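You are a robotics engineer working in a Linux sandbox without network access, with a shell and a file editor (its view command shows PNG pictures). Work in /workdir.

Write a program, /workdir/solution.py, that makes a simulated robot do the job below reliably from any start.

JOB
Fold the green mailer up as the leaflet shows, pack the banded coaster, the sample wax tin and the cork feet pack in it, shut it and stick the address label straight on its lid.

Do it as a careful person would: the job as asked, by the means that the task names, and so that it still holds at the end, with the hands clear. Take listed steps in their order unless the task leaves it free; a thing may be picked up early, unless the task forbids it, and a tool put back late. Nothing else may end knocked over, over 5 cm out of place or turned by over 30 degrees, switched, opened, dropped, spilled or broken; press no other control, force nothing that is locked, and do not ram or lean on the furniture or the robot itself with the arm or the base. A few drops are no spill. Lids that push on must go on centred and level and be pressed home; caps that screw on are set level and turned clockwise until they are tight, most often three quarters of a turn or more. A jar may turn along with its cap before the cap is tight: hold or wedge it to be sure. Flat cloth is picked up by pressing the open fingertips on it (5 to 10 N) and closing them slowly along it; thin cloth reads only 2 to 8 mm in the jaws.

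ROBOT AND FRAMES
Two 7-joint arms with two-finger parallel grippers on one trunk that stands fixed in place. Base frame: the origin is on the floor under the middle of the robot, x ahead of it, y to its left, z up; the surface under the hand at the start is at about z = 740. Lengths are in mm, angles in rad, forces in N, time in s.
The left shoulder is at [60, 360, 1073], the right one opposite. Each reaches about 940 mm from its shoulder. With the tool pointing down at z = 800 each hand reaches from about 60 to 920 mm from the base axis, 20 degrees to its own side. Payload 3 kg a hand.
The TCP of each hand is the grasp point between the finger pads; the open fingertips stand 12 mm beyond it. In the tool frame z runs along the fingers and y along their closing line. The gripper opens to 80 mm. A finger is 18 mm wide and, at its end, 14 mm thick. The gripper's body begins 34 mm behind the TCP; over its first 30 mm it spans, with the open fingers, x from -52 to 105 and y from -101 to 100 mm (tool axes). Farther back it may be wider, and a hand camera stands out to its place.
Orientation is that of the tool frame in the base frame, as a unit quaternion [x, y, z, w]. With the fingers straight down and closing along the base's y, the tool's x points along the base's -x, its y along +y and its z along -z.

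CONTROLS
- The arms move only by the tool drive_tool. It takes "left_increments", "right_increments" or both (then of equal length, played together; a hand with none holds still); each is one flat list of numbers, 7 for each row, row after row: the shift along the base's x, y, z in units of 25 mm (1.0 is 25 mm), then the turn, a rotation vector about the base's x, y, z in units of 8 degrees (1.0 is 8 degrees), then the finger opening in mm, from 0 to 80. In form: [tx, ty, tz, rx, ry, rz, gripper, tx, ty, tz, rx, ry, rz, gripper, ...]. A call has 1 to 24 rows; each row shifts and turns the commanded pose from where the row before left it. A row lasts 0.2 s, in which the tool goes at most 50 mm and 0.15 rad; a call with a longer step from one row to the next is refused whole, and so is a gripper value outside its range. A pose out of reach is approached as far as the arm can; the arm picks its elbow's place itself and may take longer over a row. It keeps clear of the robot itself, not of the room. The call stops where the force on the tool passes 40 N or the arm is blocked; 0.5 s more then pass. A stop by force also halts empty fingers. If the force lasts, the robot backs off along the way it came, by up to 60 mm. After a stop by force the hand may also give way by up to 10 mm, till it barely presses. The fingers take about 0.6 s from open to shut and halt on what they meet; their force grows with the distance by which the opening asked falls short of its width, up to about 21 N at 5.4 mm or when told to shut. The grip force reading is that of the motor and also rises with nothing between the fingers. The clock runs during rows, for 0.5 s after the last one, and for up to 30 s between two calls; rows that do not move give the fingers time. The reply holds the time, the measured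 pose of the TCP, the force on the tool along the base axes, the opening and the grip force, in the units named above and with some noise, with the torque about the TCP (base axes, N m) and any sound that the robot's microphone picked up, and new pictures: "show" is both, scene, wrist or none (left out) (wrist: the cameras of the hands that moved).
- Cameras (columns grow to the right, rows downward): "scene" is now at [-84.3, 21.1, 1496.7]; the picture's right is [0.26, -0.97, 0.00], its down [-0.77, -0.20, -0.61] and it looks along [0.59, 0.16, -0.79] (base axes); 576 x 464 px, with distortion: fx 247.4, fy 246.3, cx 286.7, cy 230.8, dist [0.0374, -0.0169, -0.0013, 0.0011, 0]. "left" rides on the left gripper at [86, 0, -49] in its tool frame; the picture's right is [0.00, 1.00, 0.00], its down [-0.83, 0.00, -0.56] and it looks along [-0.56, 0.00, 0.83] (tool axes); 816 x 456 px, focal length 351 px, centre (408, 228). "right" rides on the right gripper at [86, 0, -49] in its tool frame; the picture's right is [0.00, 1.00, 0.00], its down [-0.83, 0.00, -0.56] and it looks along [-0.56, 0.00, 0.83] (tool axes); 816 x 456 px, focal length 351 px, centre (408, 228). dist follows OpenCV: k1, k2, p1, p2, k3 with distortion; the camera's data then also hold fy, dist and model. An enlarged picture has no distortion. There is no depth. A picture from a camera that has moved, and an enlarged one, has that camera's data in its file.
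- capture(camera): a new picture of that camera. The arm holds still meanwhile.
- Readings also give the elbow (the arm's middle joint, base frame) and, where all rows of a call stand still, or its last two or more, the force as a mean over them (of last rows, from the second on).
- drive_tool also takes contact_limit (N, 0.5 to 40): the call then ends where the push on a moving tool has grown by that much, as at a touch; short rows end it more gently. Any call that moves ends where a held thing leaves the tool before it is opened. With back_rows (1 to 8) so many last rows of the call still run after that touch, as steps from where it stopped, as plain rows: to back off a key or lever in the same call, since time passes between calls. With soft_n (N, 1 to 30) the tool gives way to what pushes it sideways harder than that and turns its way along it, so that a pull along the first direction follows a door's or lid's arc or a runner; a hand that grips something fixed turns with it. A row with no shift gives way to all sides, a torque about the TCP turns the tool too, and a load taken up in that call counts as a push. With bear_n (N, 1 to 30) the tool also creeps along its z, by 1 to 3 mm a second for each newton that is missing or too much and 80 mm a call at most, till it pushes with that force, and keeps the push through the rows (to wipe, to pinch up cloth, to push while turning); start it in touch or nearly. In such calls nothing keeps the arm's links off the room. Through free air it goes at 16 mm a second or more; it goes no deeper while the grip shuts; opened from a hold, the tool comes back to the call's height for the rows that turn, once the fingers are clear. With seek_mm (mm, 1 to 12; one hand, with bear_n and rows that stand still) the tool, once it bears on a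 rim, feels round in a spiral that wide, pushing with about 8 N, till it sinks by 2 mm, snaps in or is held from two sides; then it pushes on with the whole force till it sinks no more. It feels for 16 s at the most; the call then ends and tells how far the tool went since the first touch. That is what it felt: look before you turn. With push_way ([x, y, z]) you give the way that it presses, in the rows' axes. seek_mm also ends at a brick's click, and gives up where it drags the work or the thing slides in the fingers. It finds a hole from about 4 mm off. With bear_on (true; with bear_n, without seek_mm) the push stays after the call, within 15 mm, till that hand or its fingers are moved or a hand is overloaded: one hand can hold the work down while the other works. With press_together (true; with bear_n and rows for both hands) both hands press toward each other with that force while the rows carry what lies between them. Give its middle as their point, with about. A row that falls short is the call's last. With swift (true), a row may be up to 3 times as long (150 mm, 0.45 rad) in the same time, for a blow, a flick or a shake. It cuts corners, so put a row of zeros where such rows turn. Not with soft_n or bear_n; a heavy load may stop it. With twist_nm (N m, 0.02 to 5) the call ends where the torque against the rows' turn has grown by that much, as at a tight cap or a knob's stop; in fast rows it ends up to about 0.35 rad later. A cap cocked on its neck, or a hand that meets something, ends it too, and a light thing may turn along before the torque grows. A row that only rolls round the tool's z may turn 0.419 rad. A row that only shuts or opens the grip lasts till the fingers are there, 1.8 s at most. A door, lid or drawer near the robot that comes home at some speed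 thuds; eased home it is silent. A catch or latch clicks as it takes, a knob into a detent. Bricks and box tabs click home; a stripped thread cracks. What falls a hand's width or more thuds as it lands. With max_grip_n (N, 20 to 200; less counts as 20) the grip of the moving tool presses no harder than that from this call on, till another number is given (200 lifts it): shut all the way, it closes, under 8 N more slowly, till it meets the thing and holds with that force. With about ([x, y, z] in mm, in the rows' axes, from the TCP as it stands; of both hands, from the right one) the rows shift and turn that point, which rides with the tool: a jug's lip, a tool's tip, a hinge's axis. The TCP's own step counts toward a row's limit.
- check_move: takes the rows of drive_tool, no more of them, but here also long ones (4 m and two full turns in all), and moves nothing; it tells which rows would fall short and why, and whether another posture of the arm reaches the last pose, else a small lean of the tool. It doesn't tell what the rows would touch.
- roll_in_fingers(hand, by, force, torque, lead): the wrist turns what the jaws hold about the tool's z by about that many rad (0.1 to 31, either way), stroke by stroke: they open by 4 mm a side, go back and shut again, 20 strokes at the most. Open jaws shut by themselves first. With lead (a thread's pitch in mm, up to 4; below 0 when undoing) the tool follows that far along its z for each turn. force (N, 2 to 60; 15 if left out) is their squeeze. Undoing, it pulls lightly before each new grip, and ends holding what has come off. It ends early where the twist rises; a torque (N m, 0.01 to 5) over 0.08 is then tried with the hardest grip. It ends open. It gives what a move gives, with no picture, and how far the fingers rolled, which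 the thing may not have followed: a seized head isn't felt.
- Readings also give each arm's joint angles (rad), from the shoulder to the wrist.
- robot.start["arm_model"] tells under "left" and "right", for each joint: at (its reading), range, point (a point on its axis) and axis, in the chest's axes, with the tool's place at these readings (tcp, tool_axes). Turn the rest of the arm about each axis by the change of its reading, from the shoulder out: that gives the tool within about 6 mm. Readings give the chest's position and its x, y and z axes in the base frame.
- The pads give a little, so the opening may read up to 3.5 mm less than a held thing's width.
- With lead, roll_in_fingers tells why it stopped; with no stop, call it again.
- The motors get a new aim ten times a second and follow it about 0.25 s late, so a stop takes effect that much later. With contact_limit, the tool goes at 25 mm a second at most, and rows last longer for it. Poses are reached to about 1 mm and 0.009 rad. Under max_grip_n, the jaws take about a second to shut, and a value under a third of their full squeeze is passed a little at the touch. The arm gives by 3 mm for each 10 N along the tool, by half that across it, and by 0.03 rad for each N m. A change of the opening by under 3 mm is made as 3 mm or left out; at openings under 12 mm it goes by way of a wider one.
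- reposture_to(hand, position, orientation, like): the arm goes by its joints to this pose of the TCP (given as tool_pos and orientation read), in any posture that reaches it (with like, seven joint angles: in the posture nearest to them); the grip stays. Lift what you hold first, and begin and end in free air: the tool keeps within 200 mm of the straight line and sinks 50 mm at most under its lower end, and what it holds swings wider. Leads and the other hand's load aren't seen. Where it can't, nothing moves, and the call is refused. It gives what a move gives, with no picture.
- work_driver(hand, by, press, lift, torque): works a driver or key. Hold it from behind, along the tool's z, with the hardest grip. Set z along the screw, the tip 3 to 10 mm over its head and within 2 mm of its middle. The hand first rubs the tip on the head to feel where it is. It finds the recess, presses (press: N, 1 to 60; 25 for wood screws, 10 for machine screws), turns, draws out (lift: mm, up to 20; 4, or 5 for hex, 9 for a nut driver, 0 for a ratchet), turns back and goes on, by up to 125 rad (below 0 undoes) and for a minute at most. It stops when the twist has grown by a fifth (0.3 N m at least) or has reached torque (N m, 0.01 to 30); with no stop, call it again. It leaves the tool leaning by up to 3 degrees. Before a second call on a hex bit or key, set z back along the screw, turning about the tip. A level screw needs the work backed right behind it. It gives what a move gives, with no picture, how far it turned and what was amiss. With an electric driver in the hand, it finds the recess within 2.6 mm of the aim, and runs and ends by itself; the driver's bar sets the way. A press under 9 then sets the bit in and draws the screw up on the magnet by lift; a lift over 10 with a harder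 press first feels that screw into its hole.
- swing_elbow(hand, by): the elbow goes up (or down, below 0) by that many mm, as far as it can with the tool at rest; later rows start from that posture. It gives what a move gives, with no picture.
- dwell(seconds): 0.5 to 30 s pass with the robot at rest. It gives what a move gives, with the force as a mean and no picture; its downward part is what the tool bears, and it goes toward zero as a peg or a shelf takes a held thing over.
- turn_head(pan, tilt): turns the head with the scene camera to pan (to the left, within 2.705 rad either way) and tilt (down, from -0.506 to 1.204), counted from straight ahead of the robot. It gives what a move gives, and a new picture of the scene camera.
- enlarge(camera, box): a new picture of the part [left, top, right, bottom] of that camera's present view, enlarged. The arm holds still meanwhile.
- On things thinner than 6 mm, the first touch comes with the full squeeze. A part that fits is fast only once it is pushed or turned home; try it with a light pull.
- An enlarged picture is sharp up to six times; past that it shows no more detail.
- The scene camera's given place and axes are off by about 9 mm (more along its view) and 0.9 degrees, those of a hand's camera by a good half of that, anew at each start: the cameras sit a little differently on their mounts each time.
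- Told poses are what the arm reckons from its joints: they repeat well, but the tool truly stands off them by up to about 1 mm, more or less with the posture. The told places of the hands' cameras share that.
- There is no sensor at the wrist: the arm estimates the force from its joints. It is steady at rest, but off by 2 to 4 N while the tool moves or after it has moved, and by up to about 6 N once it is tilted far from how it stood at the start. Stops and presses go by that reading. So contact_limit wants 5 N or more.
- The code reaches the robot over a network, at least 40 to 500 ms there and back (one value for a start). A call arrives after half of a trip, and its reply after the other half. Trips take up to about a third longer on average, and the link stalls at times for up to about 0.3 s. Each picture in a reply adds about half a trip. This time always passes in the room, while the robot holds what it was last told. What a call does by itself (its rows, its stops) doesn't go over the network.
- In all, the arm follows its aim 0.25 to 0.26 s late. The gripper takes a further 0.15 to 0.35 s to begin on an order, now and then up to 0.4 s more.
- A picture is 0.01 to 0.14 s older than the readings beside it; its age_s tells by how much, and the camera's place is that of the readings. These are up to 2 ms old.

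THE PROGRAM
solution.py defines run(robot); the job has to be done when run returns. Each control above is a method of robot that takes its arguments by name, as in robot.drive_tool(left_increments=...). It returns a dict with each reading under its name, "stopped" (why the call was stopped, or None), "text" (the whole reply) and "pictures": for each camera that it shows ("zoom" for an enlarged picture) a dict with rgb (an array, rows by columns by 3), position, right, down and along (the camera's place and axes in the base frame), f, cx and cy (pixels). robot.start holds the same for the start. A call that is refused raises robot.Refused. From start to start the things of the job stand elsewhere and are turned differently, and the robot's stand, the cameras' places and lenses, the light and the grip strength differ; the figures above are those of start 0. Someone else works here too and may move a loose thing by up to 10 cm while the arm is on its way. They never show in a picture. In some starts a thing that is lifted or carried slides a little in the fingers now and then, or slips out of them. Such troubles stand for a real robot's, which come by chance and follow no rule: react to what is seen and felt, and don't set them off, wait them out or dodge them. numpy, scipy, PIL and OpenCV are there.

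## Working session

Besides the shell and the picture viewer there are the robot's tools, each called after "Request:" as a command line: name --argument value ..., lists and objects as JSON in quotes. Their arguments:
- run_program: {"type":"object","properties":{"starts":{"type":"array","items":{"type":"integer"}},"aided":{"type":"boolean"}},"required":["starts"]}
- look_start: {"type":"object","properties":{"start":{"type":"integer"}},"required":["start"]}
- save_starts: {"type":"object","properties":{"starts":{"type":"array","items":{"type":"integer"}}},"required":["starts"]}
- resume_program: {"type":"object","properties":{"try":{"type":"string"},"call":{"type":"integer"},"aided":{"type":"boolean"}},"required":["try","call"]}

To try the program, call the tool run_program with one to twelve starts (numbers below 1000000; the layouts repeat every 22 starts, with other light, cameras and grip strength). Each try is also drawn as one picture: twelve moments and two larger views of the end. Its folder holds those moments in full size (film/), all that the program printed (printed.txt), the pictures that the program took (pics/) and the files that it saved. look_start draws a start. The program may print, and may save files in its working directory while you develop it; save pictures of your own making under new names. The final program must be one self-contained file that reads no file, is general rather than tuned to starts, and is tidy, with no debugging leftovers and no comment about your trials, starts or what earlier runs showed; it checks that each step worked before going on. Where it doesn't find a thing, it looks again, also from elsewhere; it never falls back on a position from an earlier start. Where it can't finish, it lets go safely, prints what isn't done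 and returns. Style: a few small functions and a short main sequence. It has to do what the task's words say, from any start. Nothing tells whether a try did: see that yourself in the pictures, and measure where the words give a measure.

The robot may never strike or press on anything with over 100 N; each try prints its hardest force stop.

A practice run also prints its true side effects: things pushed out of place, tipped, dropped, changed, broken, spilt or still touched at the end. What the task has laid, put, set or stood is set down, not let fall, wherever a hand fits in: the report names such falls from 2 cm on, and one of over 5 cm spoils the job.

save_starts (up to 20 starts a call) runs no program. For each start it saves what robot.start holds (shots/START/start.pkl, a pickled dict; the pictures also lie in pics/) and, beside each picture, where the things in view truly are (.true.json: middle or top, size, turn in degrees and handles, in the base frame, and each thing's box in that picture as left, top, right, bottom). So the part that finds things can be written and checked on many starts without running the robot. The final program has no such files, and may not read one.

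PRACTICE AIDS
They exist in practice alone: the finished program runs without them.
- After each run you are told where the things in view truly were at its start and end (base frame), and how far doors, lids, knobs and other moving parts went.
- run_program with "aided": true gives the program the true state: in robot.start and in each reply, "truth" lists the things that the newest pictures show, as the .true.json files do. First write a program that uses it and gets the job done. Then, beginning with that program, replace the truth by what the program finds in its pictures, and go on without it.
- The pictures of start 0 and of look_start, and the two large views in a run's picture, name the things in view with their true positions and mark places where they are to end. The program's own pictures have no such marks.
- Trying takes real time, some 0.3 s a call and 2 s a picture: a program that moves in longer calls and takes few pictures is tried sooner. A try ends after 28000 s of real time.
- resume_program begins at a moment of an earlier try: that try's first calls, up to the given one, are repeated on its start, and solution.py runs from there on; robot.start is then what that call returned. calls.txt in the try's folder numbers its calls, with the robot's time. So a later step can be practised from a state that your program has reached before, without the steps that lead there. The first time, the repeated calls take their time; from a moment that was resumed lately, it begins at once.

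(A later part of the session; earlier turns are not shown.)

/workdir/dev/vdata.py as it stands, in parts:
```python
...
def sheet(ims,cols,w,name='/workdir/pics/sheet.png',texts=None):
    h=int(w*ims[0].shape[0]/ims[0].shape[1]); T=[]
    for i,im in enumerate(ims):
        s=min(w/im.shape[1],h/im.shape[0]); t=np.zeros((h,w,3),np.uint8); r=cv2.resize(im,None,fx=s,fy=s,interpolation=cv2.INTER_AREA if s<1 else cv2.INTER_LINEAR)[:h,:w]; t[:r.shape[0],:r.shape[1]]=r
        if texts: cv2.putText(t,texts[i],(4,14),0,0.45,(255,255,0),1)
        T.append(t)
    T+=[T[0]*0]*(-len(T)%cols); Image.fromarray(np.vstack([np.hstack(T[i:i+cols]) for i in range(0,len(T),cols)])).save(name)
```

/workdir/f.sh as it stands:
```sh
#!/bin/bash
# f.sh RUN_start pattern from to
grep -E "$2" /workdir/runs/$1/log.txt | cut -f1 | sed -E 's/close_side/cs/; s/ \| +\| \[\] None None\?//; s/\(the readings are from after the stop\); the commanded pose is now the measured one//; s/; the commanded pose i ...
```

View /workdir/runs/160_start308/film.png

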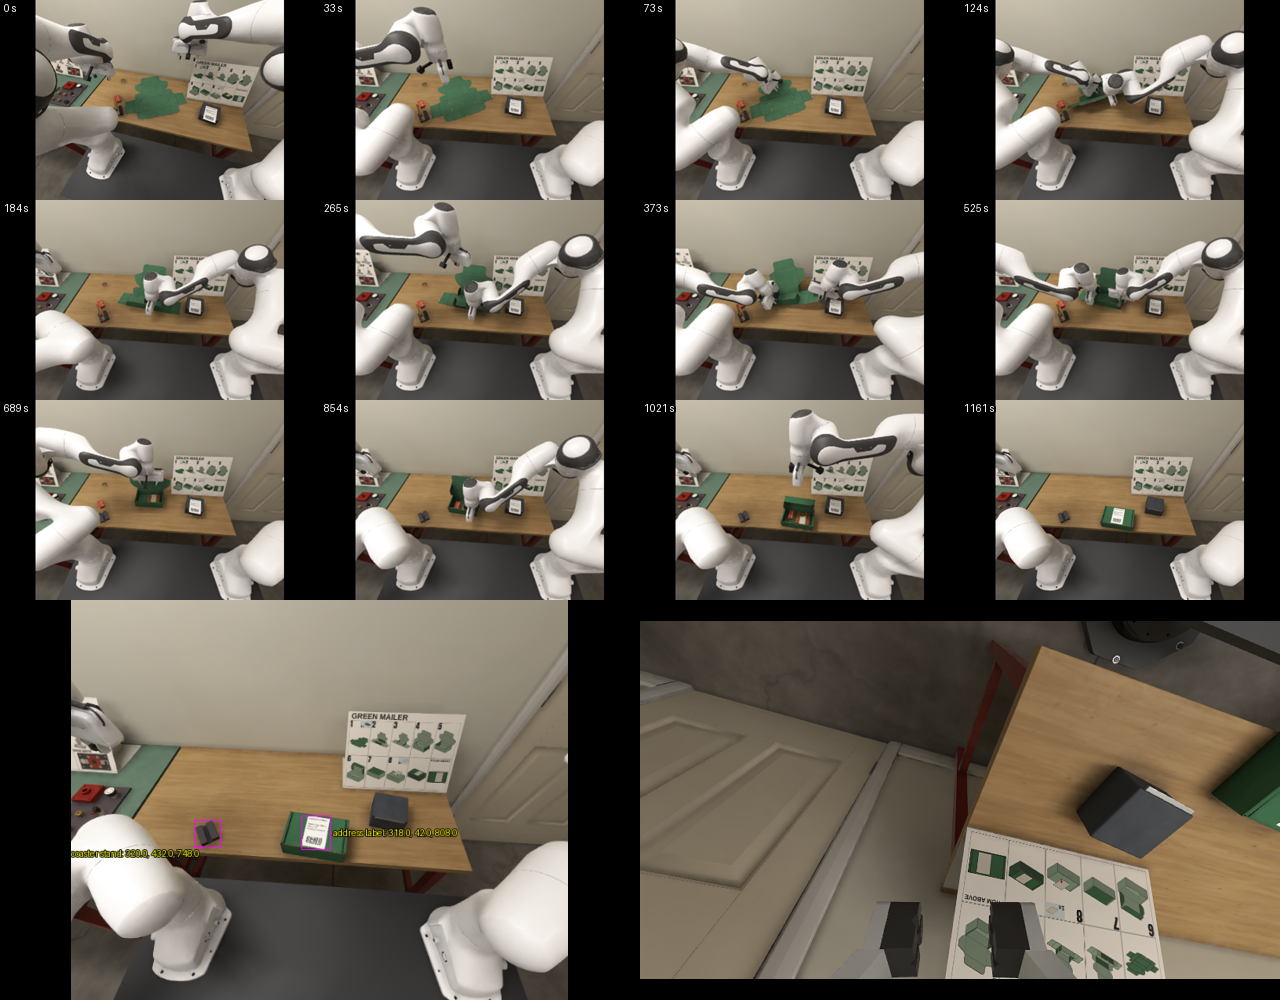

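```bash
cd /workdir; cat dev/y7.py; cat dev/look.py; cat dev/vdata.py | head -60; ls runs/160_start308/pics | grep png | tr '\n' ' '; echo; ls runs/160_start298/pics | grep png | tr '\n' ' '; grep -n -v -E "drive_tool$|reposture_to$|enlarge$|capture$|dwell$" runs/160_start298/calls.txt | head
```

```text
from vdata import *
import sys
ims=[];tx=[]
for d in sorted(glob.glob('/workdir/runs/%s_*'%sys.argv[1])):
    V=views(d.split('/')[-1]); a=[x for x in V if x['fn']=='lies_inside']; b=[x for x in V if x['fn']=='label_on_lid']
    for x in (a[-1:]+b[-1:]):
        im=dec(x['pics'][-1][1])['rgb']
        if x['fn']=='lies_inside': im=im[:370,178:638]
        ims.append(im); tx.append(d[-3:])
sheet(ims,6,262,texts=tx)
"""look.py RUN call,call,... [cols width]: pictures of logged looks"""
from vdata import *
import sys
V=views(sys.argv[1]+'*'); cs=[int(c) for c in sys.argv[2].split(',')]; ims=[];tx=[]
for x in V:
    if x['call'] in cs:
        for c,p in x['pics']: ims.append(dec(p)['rgb']); tx.append('%d %s'%(x['call'],c))
sheet(ims,int(sys.argv[3]) if len(sys.argv)>3 else 3,int(sys.argv[4]) if len(sys.argv)>4 else 600,texts=tx)
import pickle,glob,numpy as np,cv2
from PIL import Image
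def views(pat):
    out=[]
    for f in sorted(glob.glob('/workdir/runs/%s/views.pkl'%pat)):
        for x in pickle.load(open(f,'rb')): x['run']=f.split('/')[3]; out.append(x)
    return out
def dec(p): return dict(p,rgb=cv2.imdecode(p['rgb'],1))
def sheet(ims,cols,w,name='/workdir/pics/sheet.png',texts=None):
    h=int(w*ims[0].shape[0]/ims[0].shape[1]); T=[]
    for i,im in enumerate(ims):
        s=min(w/im.shape[1],h/im.shape[0]); t=np.zeros((h,w,3),np.uint8); r=cv2.resize(im,None,fx=s,fy=s,interpolation=cv2.INTER_AREA if s<1 else cv2.INTER_LINEAR)[:h,:w]; t[:r.shape[0],:r.shape[1]]=r
        if texts: cv2.putText(t,texts[i],(4,14),0,0.45,(255,255,0),1)
        T.append(t)
    T+=[T[0]*0]*(-len(T)%cols); Image.fromarray(np.vstack([np.hstack(T[i:i+cols]) for i in range(0,len(T),cols)])).save(name)
000_left.png 000_right.png 000_scene.png 001_scene.png 008_zoom.png 013_left.png 015_left.png 018_left.png 020_left.png 028_right.png 031_right.png 033_right.png 036_right.png 040_zoom.png 041_zoom.png 042_zoom.png 043_zoom.png 044_zoom.png 045_zoom.png 053_zoom.png 054_left.png 055_right.png 122_right.png 127_zoom.png 130_zoom.png 131_right.png 135_zoom.png 136_right.png 154_right.png 159_zoom.png 163_zoom.png 164_left.png 167_zoom.png 168_left.png 186_left.png 191_zoom.png 195_zoom.png 196_left.png 199_zoom.png 200_left.png 220_left.png 226_zoom.png 230_zoom.png 231_right.png 239_zoom.png 240_left.png 241_right.png 247_zoom.png 248_left.png 249_right.png 257_zoom.png 258_left.png 259_right.png 280_zoom.png 283_zoom.png 284_right.png 288_zoom.png 289_right.png 302_zoom.png 303_left.png 304_right.png 310_right.png 324_zoom.png 325_zoom.png 328_left.png 345_zoom.png 346_left.png 355_zoom.png 356_left.png 357_left.png 360_zoom.png 363_left.png 372_zoom.png 373_left.png 380_zoom.png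 381_left.png 382_left.png 385_zoom.png 388_left.png 397_zoom.png 398_zoom.png 402_left.png 411_zoom.png 412_left.png 418_zoom.png 419_left.png 420_left.png 424_zoom.png 427_zoom.png 428_right.png 431_zoom.png 432_right.png 434_zoom.png 435_right.png 447_right.png 450_zoom.png 451_zoom.png 454_zoom.png 455_left.png 458_zoom.png 459_left.png 472_left.png 475_zoom.png 478_zoom.png 479_left.png 482_zoom.png 483_left.png 497_left.png 501_zoom.png 504_zoom.png 505_right.png 515_zoom.png 519_zoom.png 529_zoom.png 530_zoom.png 531_zoom.png 532_zoom.png 544_zoom.png 545_left.png 556_zoom.png 557_zoom.png 581_zoom.png 582_zoom.png 
000_left.png 000_right.png 000_scene.png 001_scene.png 007_zoom.png 012_left.png 014_left.png 017_left.png 019_left.png 027_right.png 029_right.png 032_right.png 034_right.png 038_zoom.png 039_zoom.png 040_zoom.png 041_zoom.png 042_zoom.png 043_zoom.png 050_zoom.png 051_left.png 052_right.png 117_right.png 123_zoom.png 124_zoom.png 126_zoom.png 127_zoom.png 128_zoom.png 134_zoom.png 135_left.png 136_right.png 154_zoom.png 155_zoom.png 157_zoom.png 158_zoom.png 159_zoom.png 164_zoom.png 165_left.png 166_right.png 177_zoom.png 178_zoom.png 180_zoom.png 181_zoom.png 182_zoom.png 187_zoom.png 188_left.png 189_right.png 205_zoom.png 1:1 1.1 s turn_head
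```

```bash
cd /workdir; cat runs/160_start298/calls.txt | tr '\n' ';' | sed 's/ s /:/g; s/drive_tool/d/g; s/reposture_to/R/g'; cat src/hook.py; cat src/full.py src/t.py src/w.py src/r.py
```

```text
1 1.1:turn_head;2 2.1:d;3 4.4:R;4 5.3:d;5 11.1:R;6 11.1:enlarge;7 14.2:R;8 15.8:d;9 16.8:d;10 16.8:capture;11 18.6:d;12 18.7:capture;13 21.9:d;14 21.9:capture;15 23.8:d;16 23.8:capture;17 25.4:d;18 28.3:R;19 31.7:R;20 33.1:d;21 34.0:d;22 34.1:capture;23 36.1:d;24 36.1:capture;25 39.3:d;26 39.4:capture;27 41.2:d;28 41.2:capture;29 42.9:d;30 46.8:R;31 46.9:enlarge;32 48.1:enlarge;33 48.4:enlarge;34 48.5:enlarge;35 48.9:enlarge;36 49.1:enlarge;37 53.5:R;38 55.5:d;39 59.7:R;40 61.0:d;41 61.1:enlarge;42 61.2:capture;43 61.3:capture;44 62.3:d;45 63.5:d;46 64.8:d;47 67.4:d;48 68.3:d;49 69.5:d;50 70.6:d;51 71.6:d;52 72.3:d;53 73.1:d;54 73.8:d;55 74.6:d;56 75.3:d;57 79.1:d;58 80.7:d;59 82.0:d;60 83.2:d;61 84.9:d;62 85.7:d;63 86.4:d;64 87.2:d;65 87.9:d;66 88.7:d;67 89.4:d;68 90.2:d;69 90.9:d;70 91.7:d;71 96.2:d;72 97.8:d;73 98.9:d;74 101.7:d;75 103.4:d;76 104.6:d;77 105.7:d;78 106.7:d;79 109.5:d;80 110.8:d;81 112.0:d;82 113.4:d;83 118.7:d;84 120.9:d;85 122.0:d;86 123.8:d;87 126.9:d;88 131.5:d;89 135.8:d;90 137.3:dwell;91 138.7:d;92 140.2:d;93 141.4:d;94 143.3:d;95 144.5:d;96 144.5:capture;97 145.5:d;98 146.7:d;99 150.3:R;100 153.9:R;101 154.0:enlarge;102 184.1:enlarge;103 184.2:enlarge;104 184.6:enlarge;105 184.8:enlarge;106 189.3:R;107 192.0:d;108 195.7:R;109 197.1:d;110 197.1:enlarge;111 197.2:capture;112 197.3:capture;113 223.7:d;114 224.8:d;115 226.2:d;116 228.3:d;117 229.7:d;118 231.2:dwell;119 232.6:d;120 233.9:d;121 236.0:d;122 238.4:d;123 239.8:d;124 241.1:d;125 245.5:R;126 249.0:R;127 249.1:enlarge;128 278.4:enlarge;129 278.5:enlarge;130 279.0:enlarge;131 279.1:enlarge;132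 283.6:R;133 285.6:d;134 289.3:R;135 290.7:d;136 290.7:enlarge;137 290.8:capture;138 290.9:capture;139 322.5:dwell;140 323.7:d;141 325.2:d;142 327.0:d;143 328.3:d;144 329.7:d;145 330.8:d;146 335.2:R;147 338.9:R;148 339.0:enlarge;149 369.0:enlarge;150 369.1:enlarge;151 369.6:enlarge;152 369.8:enlarge;153 374.3:R;154 376.2:d;155 380.0:R;156 381.3:d;157 381.4:enlarge;158 381.5:capture;159 381.6:capture;160 412.5:d;161 413.7:d;162 415.1:d;163 417.1:d;164 418.7:dwell;165 420.2:d;166 421.8:d;167 424.5:d;168 426.7:d;169 428.2:d;170 429.8:d;171 434.1:R;172 437.8:R;173 437.9:enlarge;174 469.4:dwell;175 471.1:R;176 472.0:R;

import sys, pickle, os
from PIL import Image
np.set_printoptions(precision=1, suppress=True, linewidth=200)
class Dev:
    """stands between the program and the robot: logs, keeps truth and pictures"""
    def __init__(s, robot):
        s.robot = robot; s.Refused = robot.Refused; s.mock = getattr(robot, 'mock', 0) is True; s.calls = 0; s.n = 0; s.things = {}; s.views = []; s.zs = 0; s.pics = []; s.box = None
        s.log = open('log.txt', 'w', buffering=1); sys.stdout = s.log
        s.start = robot.start
        if 'time' not in s.start: s.start = dict(robot.dwell(seconds=0.5)); s.calls = 1
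        s.start = dict(s.start, arm_model=robot.start.get('arm_model') or ARM_MODEL); s.r = s.start; s.note(s.start)
    def note(s, r):
        s.n += 1
        if 'time' in r: s.r = r
        for x in r.get('truth') or []: s.things[x['name'].replace('green mailer ', '')] = dict(x, t=s.n)
    def where(s):
        f = sys._getframe(2); out = []
        while f and f.f_code.co_name not in ('run', '_run', 'main'):
            if 'self' not in f.f_locals and 's' not in f.f_locals and f.f_code.co_name not in ('attempt', '<lambda>', 'work', 'g', 'resumed'): out.append((f.f_code.co_name, f.f_lineno - f.f_code.co_firstlineno))
            f = f.f_back
        return out
    def __getattr__(s, name):
        def call(**kw):
            w = s.where(); tag = '/'.join(n for n, _ in w[::-1][:2]) + (':%d' % w[::-1][:2][-1][1] if w else '')
            if s.mock: s.robot.tag = tag
            try: r = getattr(s.robot, name)(**kw)
            except s.Refused as e: print('REFUSED', tag, name, str(e)[:120], np.round(kw.get('like', 0), 2).tolist()); raise
            s.calls += 1; s.note(r)
            if name == 'turn_head': s.scene = r['pictures']['scene']
            if name in ('capture', 'enlarge'): s.pics.append((kw['camera'], list(r['pictures'].values())[0]))
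            if name in ('drive_tool', 'reposture_to'):
                extra = [l[:170] for l in r['text'].split('\n') if l and not l.startswith(('time', 'left_', 'right_', 'chest', 'head', 'left joints', 'right joints', 'stops so', 'truth'))]
                if extra: print('#%d NOTE' % s.calls, tag, extra)
                if not s.mock:
                    k = s.calls; watch = name == 'drive_tool' and (r['stopped'] or any(n in WATCH for n, _ in w))
                    if watch: s.snap('scene')
                    print('%s%d' % ('#' if watch else '~', k), tag, s.line(watch), '\t', r['left_joint angles'], r['right_joint angles'])
                    if watch and EYES and EYES.box and (r['stopped'] or any(n in ZOOM or '%s:%d' % (n, l) in ZOOM for n, l in w)): s.zoom(tag)
            return r
        return call
    def line(s, truth=True):
        r = s.r; M = s.box.turn if s.box else np.eye(3); out = ''
        if truth:
            t = s.things.get('green mailer', {})
            out = '| ' + s.angles() + ' | %s %s %s%s' % ([int(x) for x in t.get('centre', [])], t.get('yaw'), t.get('tilt'), '' if t.get('t') == s.n else '?')
        return out + ''.join(' %s %s %s/%.0f' % (h[0].upper(), (M.T @ r[h + '_contact_force']).round().astype(int), r[h + '_grip_width'], r.get(h + '_grasp_force', 0)) for h in HAND.values())
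    def angles(s):
        T = s.things
        for w, k in (('back wall', 'left back ear'), ('back wall', 'right back ear'), ('front wall', 'left front ear'), ('front wall', 'right front ear')):
            e = T.get(k)
            if e and e['t'] == s.n and T.get(w, {}).get('t') != s.n and T['green mailer']['tilt'] < 2:
                a = vec(*e['axis']); a *= np.sign(a[2]); a = rot(UP, -T['green mailer']['yaw']) @ a; T[w] = dict(now=np.degrees(np.arctan2(a[2], a[1] * (1 if 'back' in w else -1))), t=s.n)
        return ' '.join(''.join(w[0] for w in k.split()).upper() + '=%.4g' % round(v['now'], 1) for k, v in sorted(T.items()) if 'now' in v and v['t'] == s.n and abs(v['now']) > 1.5)
    def snap(s, cam, box=None):
        r = s.robot.enlarge(camera=cam, box=box) if box else s.robot.capture(camera=cam); s.calls += 1; s.note(r)
        if cam == 'scene' and not box: s.scene = r['pictures'][cam]
        return r['pictures']['zoom' if box else cam]
    def window(s, half):
        p = s.scene; d = EYES.box.origin + (30, 0, 50) - p['position']; z = d @ p['along']
        x, y = p['cx'] + p['f'] * (d @ p['right']) / z, p['cy'] + p['f'] * (d @ p['down']) / z
        return [int(x - half * 1.24), int(y - half), int(x + half * 1.24), int(y + half)]
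    def zoom(s, name):
        im = s.snap('scene', s.window(75))['rgb'].copy(); s.zs += 1; cv2.putText(im, name, (5, 22), 0, 0.6, (255, 255, 0), 2); Image.fromarray(im).save('z%02d.png' % s.zs)
    def true_box(s, prior):
        T = {k: v for k, v in s.things.items() if s.mock or v['t'] > s.fresh}; A = []; B = []; t = T.get('green mailer'); yaw = t['yaw'] if t else None
        if t and t['tilt'] < 3: A.append((0, 0)); B.append(t['centre'][:2])
        for k, a in {'left outer wall': (-103.2, 0), 'right outer wall': (103.2, 0), 'front wall': (0, -63.8), 'back wall': (0, 63.8)}.items():
            if 'pivot' in T.get(k, {}): A.append(a); B.append(T[k]['pivot'][:2])
        if len(A) < 2 and yaw is None or not A: return None
        A = np.array(A, float); B = np.array(B, float); a = A - A.mean(0); b = B - B.mean(0)
        if len(A) > 1:
            y = np.degrees(np.arctan2((a[:, 0] * b[:, 1] - a[:, 1] * b[:, 0]).sum(), (a * b).sum())); yaw = y if yaw is None else np.clip(y, yaw - 0.5, yaw + 0.5)
        s.box = Frame.flat(*(B.mean(0) - rot(UP, yaw)[:2, :2] @ A.mean(0)), yaw)
        return s.box
EYES = None; TRIES = 3; RESUME = None
NAME = {k: (('', 'right ', 'left ')[k[1]] + dict(base='base', front='front wall', back='back wall', lid='lid', tuck='tuck flap', front_ear='front ear', back_ear='back ear', outer='outer wall', top='wall top', inner='inner wall', wing='lid wing')[k[0]]) for k in PANELS}
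def state_of(e): return dict(errors={k: v.round(3).tolist() for k, v in e.errors.items()}, box=e.box and [*map(float, e.box.origin[:2].round(2)), round(float(e.box.yaw), 2)], angles={k: round(float(v), 1) for k, v in e.angles.items()}, table=e.table and [round(float(x)) for x in e.table[:2]])
def spy(name):
    f = getattr(Eyes, name)
    def g(e, *a, **kw):
        D = DEV; SCORES.clear(); D.pics = []; D.fresh = n0 = D.n; k = D.calls; before = state_of(e); w = D.where(); tag = '/'.join(n for n, _ in w[::-1][:2]); res = None; text = ''
        try: res = f(e, *a, **kw); return res
        finally:
            T = {a: b for a, b in D.things.items() if b['t'] > n0}
            if name == 'locate':
                t = D.true_box(None); D.box = e.box; text = 'at %s ' % state_of(e)['box']
                if t: text += 'err %s ' % np.r_[t.local(e.box.origin)[:2], e.box.yaw - t.yaw]
                text += 'mis %.0f ' % View(D.pics[0][1], 'scene', e.errors).misfit(mailer_faces(e.box, e.seen))
                for c in PANELS:
                    tr = T.get(NAME[c], {}).get('now')
                    if (abs(e.seen[c]) > 3 or abs(tr or 0) > 3) and not (abs(e.seen[c] - 90) < 4 and abs((tr or 90) - 90) < 3 and c[0] not in ('wing', 'lid', 'tuck', 'front', 'back')): text += ''.join(w[0] for w in NAME[c].split()).upper() + ('=%.0f' % e.seen[c] if tr is None else '%.0f' % tr + ('(%.0f)' % e.seen[c] if abs(tr - e.seen[c]) > 3 else '')) + ' '
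            elif name == 'lies_inside': text = '%s %s' % (a[0], res)
            elif name == 'label_on_lid': text = str(res and np.array(res))
            elif res is not None:
                res = res[0] if name == 'find' else res
                t = T.get(dict(coaster='coaster stand', tin='sample wax tin', cork='cork feet pack', label='address label')[a[0]]); text = '%s %s %.0f' % (a[0], res.origin[:2], res.yaw)
                if t: text += ' err %s %.1f' % (res.origin[:2] - t['centre'][:2], (res.yaw - t['yaw'] + 45) % 90 - 45)
            print('@%d' % k, tag, name, text, '' if name == 'locate' else 'score %s' % np.round(SCORES, 2).tolist())
            D.views.append(dict(call=k, fn=name, args=[x if not isinstance(x, Frame) else [*x.origin[:2], x.yaw] for x in a], kw=kw, before=before, where=w, things=T, r={a: b for a, b in D.r.items() if a not in ('pictures', 'truth', 'text')},
                pics=[(c, dict(p, rgb=cv2.imencode('.png', p['rgb'])[1])) for c, p in D.pics]))
            pickle.dump(D.views, open('views.pkl', 'wb'))
    setattr(Eyes, name, g)
for _n in ('locate', 'find', 'refine', 'lies_inside', 'label_on_lid'): spy(_n)
SCORES = []; _spot = spot
def spot(*a):
    r = _spot(*a); SCORES.append(r[1]); return r
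_best_grip = best_grip
def best_grip(rig, eyes, name, place, view):
    g = _best_grip(rig, eyes, name, place, view); p = grip_poses(place, g)[1]; print('GRIP', name, g[1:5], 'z', (100 * p[1][:, 2]).round(), 'x', (100 * p[1][:, 0]).round(), 'crowd %.0f' % eyes.crowding(p)); return g
_attempt = attempt
def attempt(rig, eyes, step, details):
    global EYES
    EYES = eyes; k = [i for i, x in enumerate(STEPS) if x[1] is step and list(x[2:]) == list(details)][0]; count = [0]
    print('STEP %d call %d t=%.0f' % (k, DEV.calls, DEV.r['time']), step.__name__, '\t', state_of(eyes))
    def work(*a):
        count[0] += 1
        try: return step(*a)
        except Snag as e:
            if eyes.box: DEV.snap('scene'); print('SNAG', DEV.calls, e, DEV.line()); DEV.zoom('snag')
            if count[0] >= TRIES: raise Quit()
            raise
    return _attempt(rig, eyes, step if step is survey else work, details)
class Quit(Exception): pass
def PREP(rig, e, S, k):
    if k > 1:
        e.chart()
        if S.get('table'): e.table = e.table._replace(front=S['table'][0], back=S['table'][1])
def resumed(robot):
    global EYES
    k, S = RESUME; rig = Rig(robot); EYES = e = Eyes(rig)
    e.errors.update({a: vec(*b) for a, b in S['errors'].items()}); e.box = Frame.flat(*S['box']); e.angles = {**e.angles, **S['angles']}; e.seen = dict(e.angles); PREP(rig, e, S, k)
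    for _, step, *details in STEPS[k:]:
        if not attempt(rig, e, step, details): return
_run = run
def run(robot):
    global DEV
    DEV = Dev(robot)
    try: (main if 'main' in globals() else resumed if RESUME else _run)(DEV)
    except Quit: pass
    print('END t=%.0f calls=%d' % (DEV.r['time'], DEV.calls))
WATCH = ZOOM = ()
ARM_MODEL={'left': {'at': [0.02251, -0.51714, -0.01833, 2.57995, -0.01012, 1.07896, 0.01187], 'range': [[-2.86234, 2.86234], [-1.72788, 1.72788], [-2.86234, 2.86234], [0.10472, 3.03687], [-2.86234, 2.86234], [-0.57596, 3.12414], [-3.64774, 2.07694]], 'point': [[60.0, 360.0, 0.0], [60.0, 360.0, 0.0], [-96.2, 363.5, 274.7], [-24.5, 363.4, 315.5], [352.9, 359.9, 206.8], [352.9, 359.9, 206.8], [440.9, 358.9, 99.7]], 'axis': [[0.0, 0.0, -1.0], [0.0225, 0.9997, 0.0], [0.4942, -0.0111, -0.8693], [0.0066, 0.9999, -0.009], [-0.8813, 0.0101, 0.4724], [0.0113, 0.9999, -0.0001], [0.0001, 0.0001, 1.0]], 'slides': [False, False, False, False, False, False, False], 'tcp': [440.9, 358.9, -0.3], 'tool_axes': [[-1.0, -0.0005, 0.0001], [-0.0005, 1.0, -0.0001], [-0.0001, -0.0001, -1.0]]}, 'right': {'at': [0.40823, 0.44733, 0.08133, 1.41564, -0.03665, 1.28002, 0.49236], 'range': [[-2.86234, 2.86234], [-1.72788, 1.72788], [-2.86234, 2.86234], [0.10472, 3.03687], [-2.86234, 2.86234], [-0.57596, 3.12414], [-3.64774, 2.07694]], 'point': [[60.0, -360.0, 0.0], [60.0, -360.0, 0.0], [185.4, -305.7, 284.9], [250.8, -270.1, 249.3], [597.3, -87.8, 218.3], [597.3, -87.8, 218.3], [674.9, -46.2, 111.3]], 'axis': [[0.0, 0.0, 1.0], [-0.3971, 0.9178, 0.0], [0.397, 0.1717, 0.9016], [-0.4629, 0.8857, 0.0351], [0.8444, 0.4527, -0.2866], [-0.4725, 0.8813, 0.0], [0.0, 0.0, -1.0]], 'slides': [False, False, False, False, False, False, False], 'tcp': [674.9, -46.2, 11.3], 'tool_axes': [[-1.0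, 0.0002, 0.0], [0.0002, 1.0, 0.0], [0.0, 0.0, -1.0]]}}
TRIES = 9
_press = Rig.press
def _p(self, side, force, *a, **k):
    _press(self, side, force, *a, **k)
    if sys._getframe(1).f_code.co_name == 'shut': print('GAP %.1f' % (self.pose(RIGHT)[0][2] - push_pose(EYES.box, 0)[0][2]))
Rig.press = _p
_li = Eyes.lies_inside
def _l(e, name):
    n0 = DEV.n; r = _li(e, name)
    print('INSIDE', {k.split()[-2]: e.box.local(vec(*v['centre'])).round().tolist() for k, v in DEV.things.items() if v['t'] > n0 and k in ('banded coaster', 'sample wax tin', 'cork feet pack')})
    return r
Eyes.lies_inside = _l
_take = take_label
def take_label(rig, eyes):
    p = _take(rig, eyes); print('PINCH', tuple(p)); return p
_cl = Eyes.clings
def _c(e, side):
    r = _cl(e, side)
    if r: print('CLINGS', DEV.calls)
    return r
Eyes.clings = _c
TRIES = 3
_cl = Eyes.clings
def _c(e, side):
    r = _cl(e, side); DEV.snap('scene'); print('CLINGS', r, DEV.line()); return r
Eyes.clings = _c
def main(robot):
    global EYES
    rig = Rig(robot); EYES = e = Eyes(rig); S = STATE
    e.errors.update({a: vec(*b) for a, b in S['errors'].items()}); e.angles.update({('front', 0): 90, ('back', 0): 62}); rig.opening[RIGHT] = 0; rig.holding[RIGHT] = True
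    e.box = box = Frame.flat(490, 64.5, -90); e.table = Table(335, 890, np.ones(GRID.shape[:2]), np.ones(GRID.shape[:2]))
    rig.aim[RIGHT] = wall_pose(box, 0, 121, 4)[:2]
    rig.go(RIGHT, [wall_pose(box, 0, 100, 4), wall_pose(box, 0, 72, 4)], 15)
    release_card(rig, e, RIGHT, 56)
    rig.go(RIGHT, [wall_pose(box, 0, 72, opening=56, reach=150)], 15)
    rig.park(RIGHT)
    e.locate(front=62, back=62); e.seen = dict(e.seen)
    for name in ('coaster', 'tin', 'cork', 'label'):
        e.misled = [name] * 2; e.find(name)
    for _, step, *details in STEPS[2:3]:
        if not attempt(rig, e, step, details): return
TRIES = 1
WATCH = ()
STATE =  {'errors': {'scene': [7.196, -0.778, 4.73, -0.199, 0.606, 0.74], 'left': [1.036, -2.525, -4.093, -0.723, -0.202, -0.029], 'right': [-0.812, -8.559, 0.195, -0.155, 0.552, -0.095]}, 'box': [461.49, 84.39, -79.02], 'angles': {('base', 0): 0.0, ('front', 0): 0.0, ('back', 0): 0.0, ('lid', 0): 0.0, ('tuck', 0): 0.0, ('front_ear', -1): 0.0, ('back_ear', -1): 0.0, ('outer', -1): 0.0, ('top', -1): 0.0, ('inner', -1): 0.0, ('wing', -1): 0.0, ('front_ear', 1): 0.0, ('back_ear', 1): 0.0, ('outer', 1): 0.0, ('top', 1): 0.0, ('inner', 1): 0.0, ('wing', 1): 0.0}, 'table': None}
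```

View /workdir/runs/160_start298/film.png

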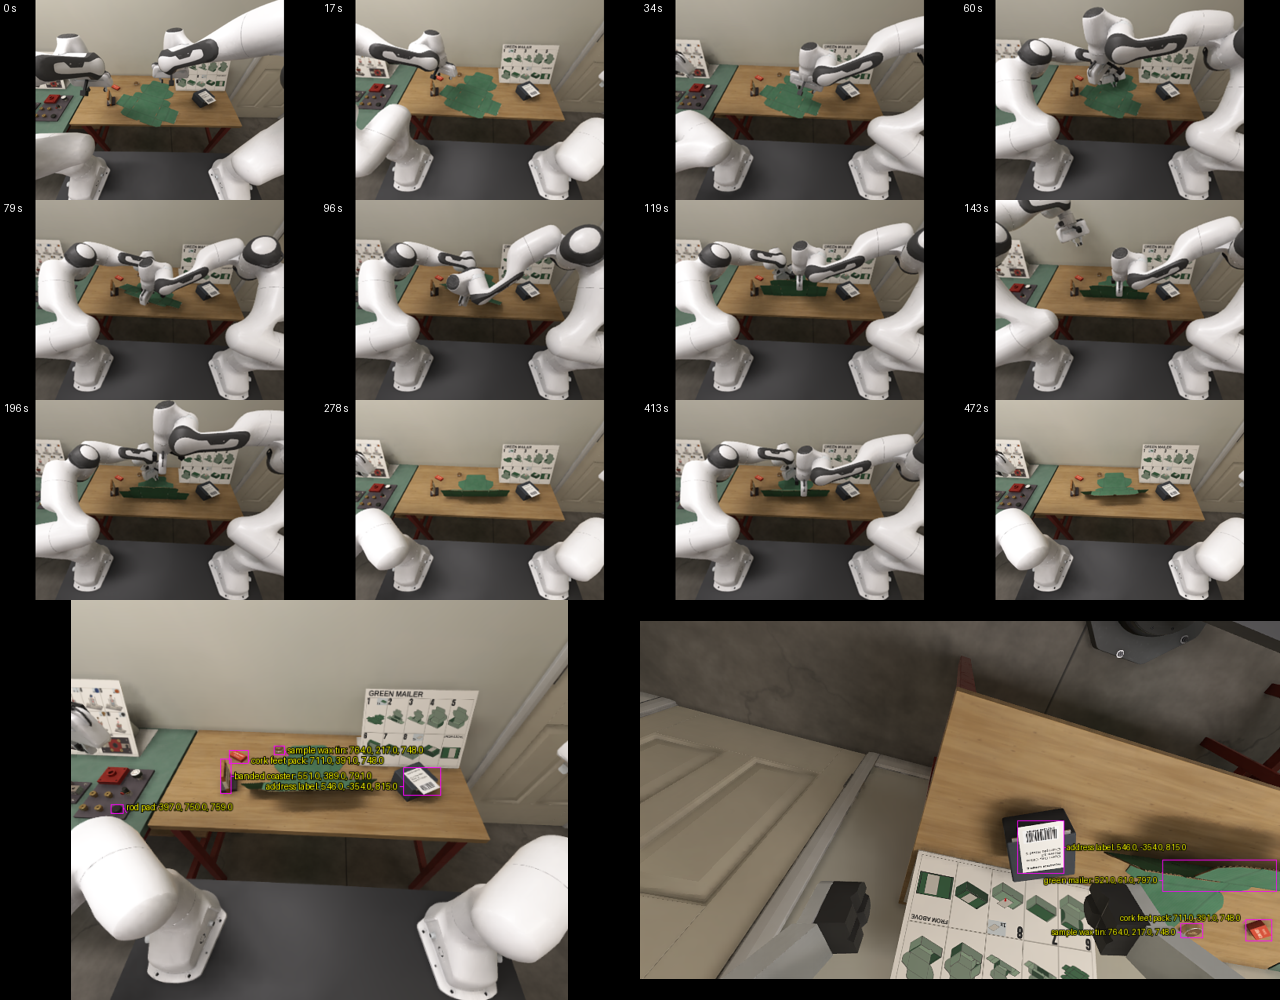

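```bash
cd /workdir/dev; cat > y8.py <<'E'
"""y8.py RUN: inside + end pictures of final-build runs"""
from vdata import *
import sys, os
ims=[];tx=[]
for d in sorted(glob.glob('/workdir/runs/%s_*'%sys.argv[1])):
    P=sorted(os.path.basename(f) for f in glob.glob(d+'/pics/*.png'))
    L=[i for i in range(1,len(P)) if P[i].endswith('left.png') and P[i-1].endswith('left.png') and int(P[i][:3])==int(P[i-1][:3])+1]
    for f in ([P[L[-1]]] if L else [P[-1]])+[P[-1]]:
        im=np.array(Image.open(d+'/pics/'+f).convert('RGB'))
        if 'left' in f: im=im[:370,178:638]
        ims.append(im); tx.append(d[-3:])
sheet(ims,6,262,texts=tx)
E
python3 y8.py 160
```

```text
(no output)
```

View /workdir/pics/sheet.png

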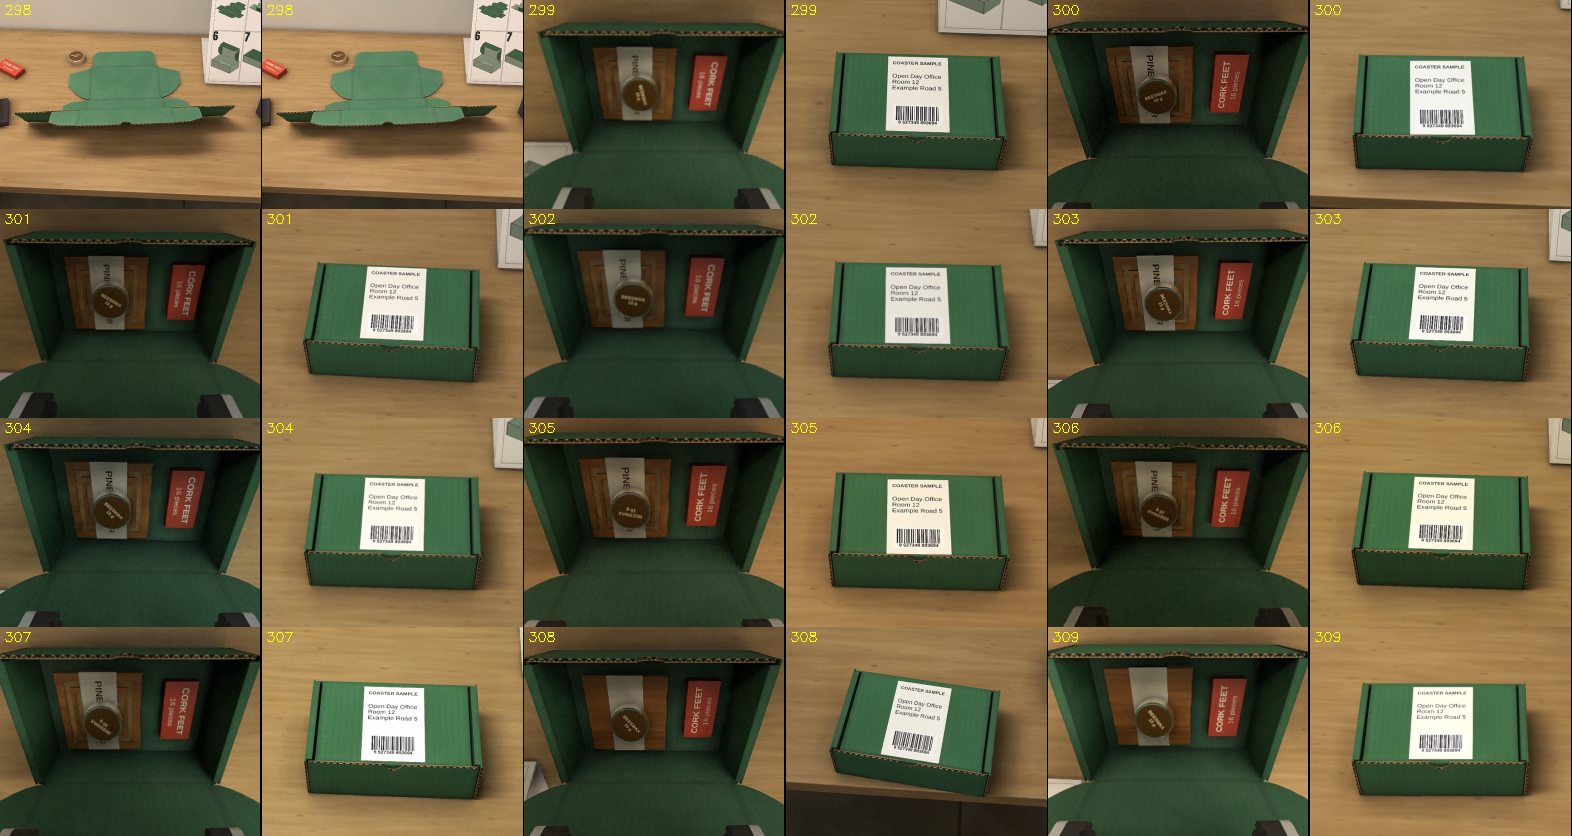

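```bash
cd /workdir; ./f.sh 159_start288 '.' 85 135 220; grep -l "roll_over.*FORCE\|NOTE.*roll_over" runs/*/log.txt | head -20; grep -h "NOTE.*raise_back.*force" runs/1[45]*/log.txt | cut -c1-200 | head -20
```

```text
~85 raise_walls/raise_back:6  L [ 2  0 27] 0.0/21 R [-1 -1  0] 69.5/0 
~86 raise_walls/raise_back:6  L [ 3  0 27] 0.0/21 R [ 1 -1  1] 69.5/0 
~87 raise_walls/raise_back:6  L [ 2  0 27] 0.0/21 R [ 1 -1  0] 69.5/0 
~88 raise_walls/raise_back:6  L [ 2  0 28] 0.0/21 R [0 0 1] 69.5/0 
~89 raise_walls/raise_back:6  L [ 2  0 27] 0.0/20 R [-1 -2  0] 69.5/0 
~90 raise_walls/raise_back:6  L [ 2  0 28] 0.0/20 R [-2 -2 -1] 69.5/0 
~91 raise_walls/raise_back:6  L [ 2  0 27] 0.0/20 R [-1 -1 -1] 69.5/0 
~92 raise_walls/raise_back:6  L [ 2  0 27] 0.0/20 R [ 0 -1  2] 69.5/0 
~93 raise_walls/raise_back:6  L [ 2  0 27] 0.0/20 R [-1 -2  1] 69.5/0 
~94 raise_walls/raise_back:6  L [ 2  0 27] 0.0/20 R [ 0 -1  0] 69.5/0 
~95 raise_walls/raise_back:6  L [ 2  0 27] 0.0/20 R [ 0 -2  0] 69.7/1 
~96 raise_walls/raise_back:6  L [ 2  0 27] 0.0/20 R [ 1 -3  0] 70.1/2 
~97 raise_walls/raise_back:6  L [ 2  0 27] 0.0/20 R [ 0 -5  0] 70.7/2 
~98 raise_walls/raise_back:6  L [ 2  0 27] 0.0/21 R [ 1 -7  1] 69.9/1 
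~99 raise_walls/raise_back:6  L [ 1  0 27] 0.0/20 R [ 0 -4 -1] 40.3/1 
~100 raise_walls/raise_back:6  L [ 2  1 27] 0.0/20 R [ 2 -5  2] 2.7/26 
~101 raise_walls/raise_back:6  L [ 1  0 28] 0.0/20 R [ 0 -1  4] 2.9/26 
~102 raise_walls/raise_back:6  L [ 2  2 26] 0.0/20 R [  6 -14   7] 17.3/3 
~103 raise_walls/raise_back:6  L [ 2  2 26] 0.0/20 R [ 6 -9 16] 3.8/26 
~104 raise_walls/raise_back:6  L [3 5 8] 0.0/20 R [ 6 -9 17] 3.8/26 
~105 raise_walls/raise_back:6  L [ 2  1 -2] 0.0/20 R [-1 -4 14] 4.0/26 
~106 raise_walls/raise_back:8  L [ 2  1 -2] 0.0/20 R [-2  2  6] 5.1/26 
~107 raise_walls/raise_back:8  L [ 0 -1 -1] 0.0/20 R [-1  2  7] 5.3/25 
~108 raise_walls/raise_back:8  L [ 1 -1  4] 0.0/20 R [-2  2  6] 5.3/26 
~109 raise_walls/raise_back:8  L [ -2 -10  28] 0.0/20 R [-3  3  5] 5.3/26 
~110 raise_walls/raise_back:8  L [-1 -4 27] 0.0/21 R [ 3 -9 20] 3.6/26 
~111 raise_walls/raise_back:8  L [-1 -5 28] 0.0/20 R [-7 -1  7] 2.9/26 
~112 raise_walls/raise_back:8  L [1 4 6] 0.0/20 R [-6  0 11] 2.9/26 
~113 raise_walls/raise_back:8  L [ 2 -1 -1] 0.0/20 R [-4  1 12] 2.9/26 
~114 raise_walls/raise_back:8  L [1 1 0] 0.0/21 R [-4  1  9] 2.9/27 
~115 raise_walls/raise_back:8  L [1 1 0] 0.0/20 R [-4  3 10] 2.9/26 
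#116 NOTE raise_walls/raise_back:8 ['stopped in row 18 (right hand): FORCE at 40 N ']
#116 raise_walls/raise_back:8 L [ 1  0 -1] 0.0/20 R [-1 -1 -1] 2.9/26 
SNAG 119  in row 18 (right hand): FORCE at 40 N  L [ 1  0 -1] 0.0/20 R [-1 -1 -1] 2.9/26
Trouble:  in row 18 (right hand): FORCE at 40 N 
~122 let_go:13  L [ 1  0 -1] 14.1/0 R [ 0 -2  0] 2.9/26 
~123 let_go:14  L [ 1 -1 -3] 14.1/0 R [ 0 -3  0] 2.9/26 
~124 let_go:15  L [ 0 -1 -2] 14.1/0 R [ 1 -1 -1] 2.9/26 
~125 let_go/release_card:3  L [ 1  0 -1] 14.1/0 R [ 1 -1  0] 24.3/0 
~126 let_go/release_card:5  L [ 0  0 -2] 14.1/0 R [ 0 -2  2] 24.3/0 
~128 let_go:14  L [ 0  1 -2] 14.1/0 R [-1  0  1] 24.3/0 
~129 let_go:15  L [ 1 -1 -1] 14.1/0 R [ 0 -1  0] 24.3/0 
~130 let_go:17  L [ 0  1 -1] 14.1/0 R [0 0 0] 24.3/0 
~131 let_go:17  L [ 0  1 -1] 14.1/0 R [-1 -1  0] 24.3/0 
@131  locate at [453.02, 42.0, -89.93] mis 6 B=64 FW=7  
@133 raise_walls find coaster [526.8 345.9] -114 score [0.67]
@134 raise_walls find tin [663. 255.] -90 score [0.61]
@135 raise_walls find cork [573.  499.5] -48 score [0.74]
runs/122_start6/log.txt
runs/124_start0/log.txt
runs/124_start10/log.txt
runs/125_start10/log.txt
runs/127_start22/log.txt
runs/127_start27/log.txt
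runs/129_start22/log.txt
#74 NOTE raise_walls/raise_back:6 ['stopped in row 1 (left hand): the force on the tool passed its limit at 40 N (the readings are from after the stop); the commanded pose is now the measured one']
#56 NOTE raise_walls/raise_back:6 ['stopped in row 2 (left hand): the force on the tool passed its limit at 40 N (the readings are from after the stop); the commanded pose is now the measured one']
#77 NOTE raise_walls/raise_back:6 ['stopped in row 3 (left hand): the force on the tool passed its limit at 40 N (the readings are from after the stop); the commanded pose is now the measured one']
#87 NOTE raise_walls/raise_back:8 ['stopped in row 20 (right hand): the force on the tool passed its limit at 41 N (the readings are from after the stop); the commanded pose is now the measured one']
#72 NOTE raise_walls/raise_back:6 ['stopped in row 2 (left hand): the force on the tool passed its limit at 40 N (the readings are from after the stop); the commanded pose is now the measured one']
#72 NOTE raise_walls/raise_back:6 ['stopped in row 1 (left hand): the force on the tool passed its limit at 40 N (the readings are from after the stop); the commanded pose is now the measured one']
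#121 NOTE raise_walls/raise_back:8 ['stopped in row 18 (right hand): the force on the tool passed its limit at 42 N (the readings are from after the stop); the commanded pose is now the measured one']
#55 NOTE raise_walls/raise_back:6 ['stopped in row 4 (left hand): the force on the tool passed its limit at 40 N (the readings are from after the stop); the commanded pose is now the measured one']
#74 NOTE raise_walls/raise_back:6 ['stopped in row 2 (left hand): the force on the tool passed its limit at 40 N (the readings are from after the stop); the commanded pose is now the measured one']
#116 NOTE raise_walls/raise_back:8 ['stopped in row 18 (right hand): the force on the tool passed its limit at 40 N (the readings are from after the stop); the commanded pose is now the measured one']
#55 NOTE raise_walls/raise_back:6 ['stopped in row 2 (left hand): the force on the tool passed its limit at 40 N (the readings are from after the stop); the commanded pose is now the measured one']
#109 NOTE raise_walls/raise_back:6 ['stopped in row 2 (left hand): the force on the tool passed its limit at 40 N (the readings are from after the stop); the commanded pose is now the measured one']
```

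```bash
cd /workdir; sed -n '425,470p' runs/160_start308/calls.txt | tr '\n' ';' | sed 's/ s /:/g; s/drive_tool/d/g; s/reposture_to/R/g'; cd dev; python3 - <<'E'
from vdata import *
d='/workdir/runs/160_start308/pics/'
fs=['501_zoom','504_zoom','505_right','515_zoom','519_zoom','529_zoom','475_zoom','482_zoom','497_left']
sheet([np.array(Image.open(d+f+'.png').convert('RGB')) for f in fs],3,520,texts=fs)
E
```

```text
425 923.5:capture;426 928.7:R;427 930.4:d;428 932.3:d;429 934.0:d;430 937.4:d;431 940.3:dwell;432 944.4:d;433 946.5:d;434 951.2:R;435 954.2:d;436 957.1:d;437 958.7:d;438 959.2:capture;439 961.1:d;440 963.2:d;441 966.7:R;442 967.1:enlarge;443 973.3:R;444 974.7:d;445 975.1:enlarge;446 975.7:capture;447 978.5:d;448 982.5:d;449 984.8:d;450 986.7:dwell;451 988.8:d;452 990.5:d;453 992.4:d;454 993.7:R;455 997.7:R;456 998.2:enlarge;457 1021.2:R;458 1022.6:d;459 1023.1:enlarge;460 1025.8:d;461 1031.5:d;462 1032.9:d;463 1035.0:d;464 1037.4:d;465 1039.9:d;466 1042.5:d;467 1044.5:d;468 1048.9:R;469 1049.3:enlarge;470 1050.1:enlarge;
```

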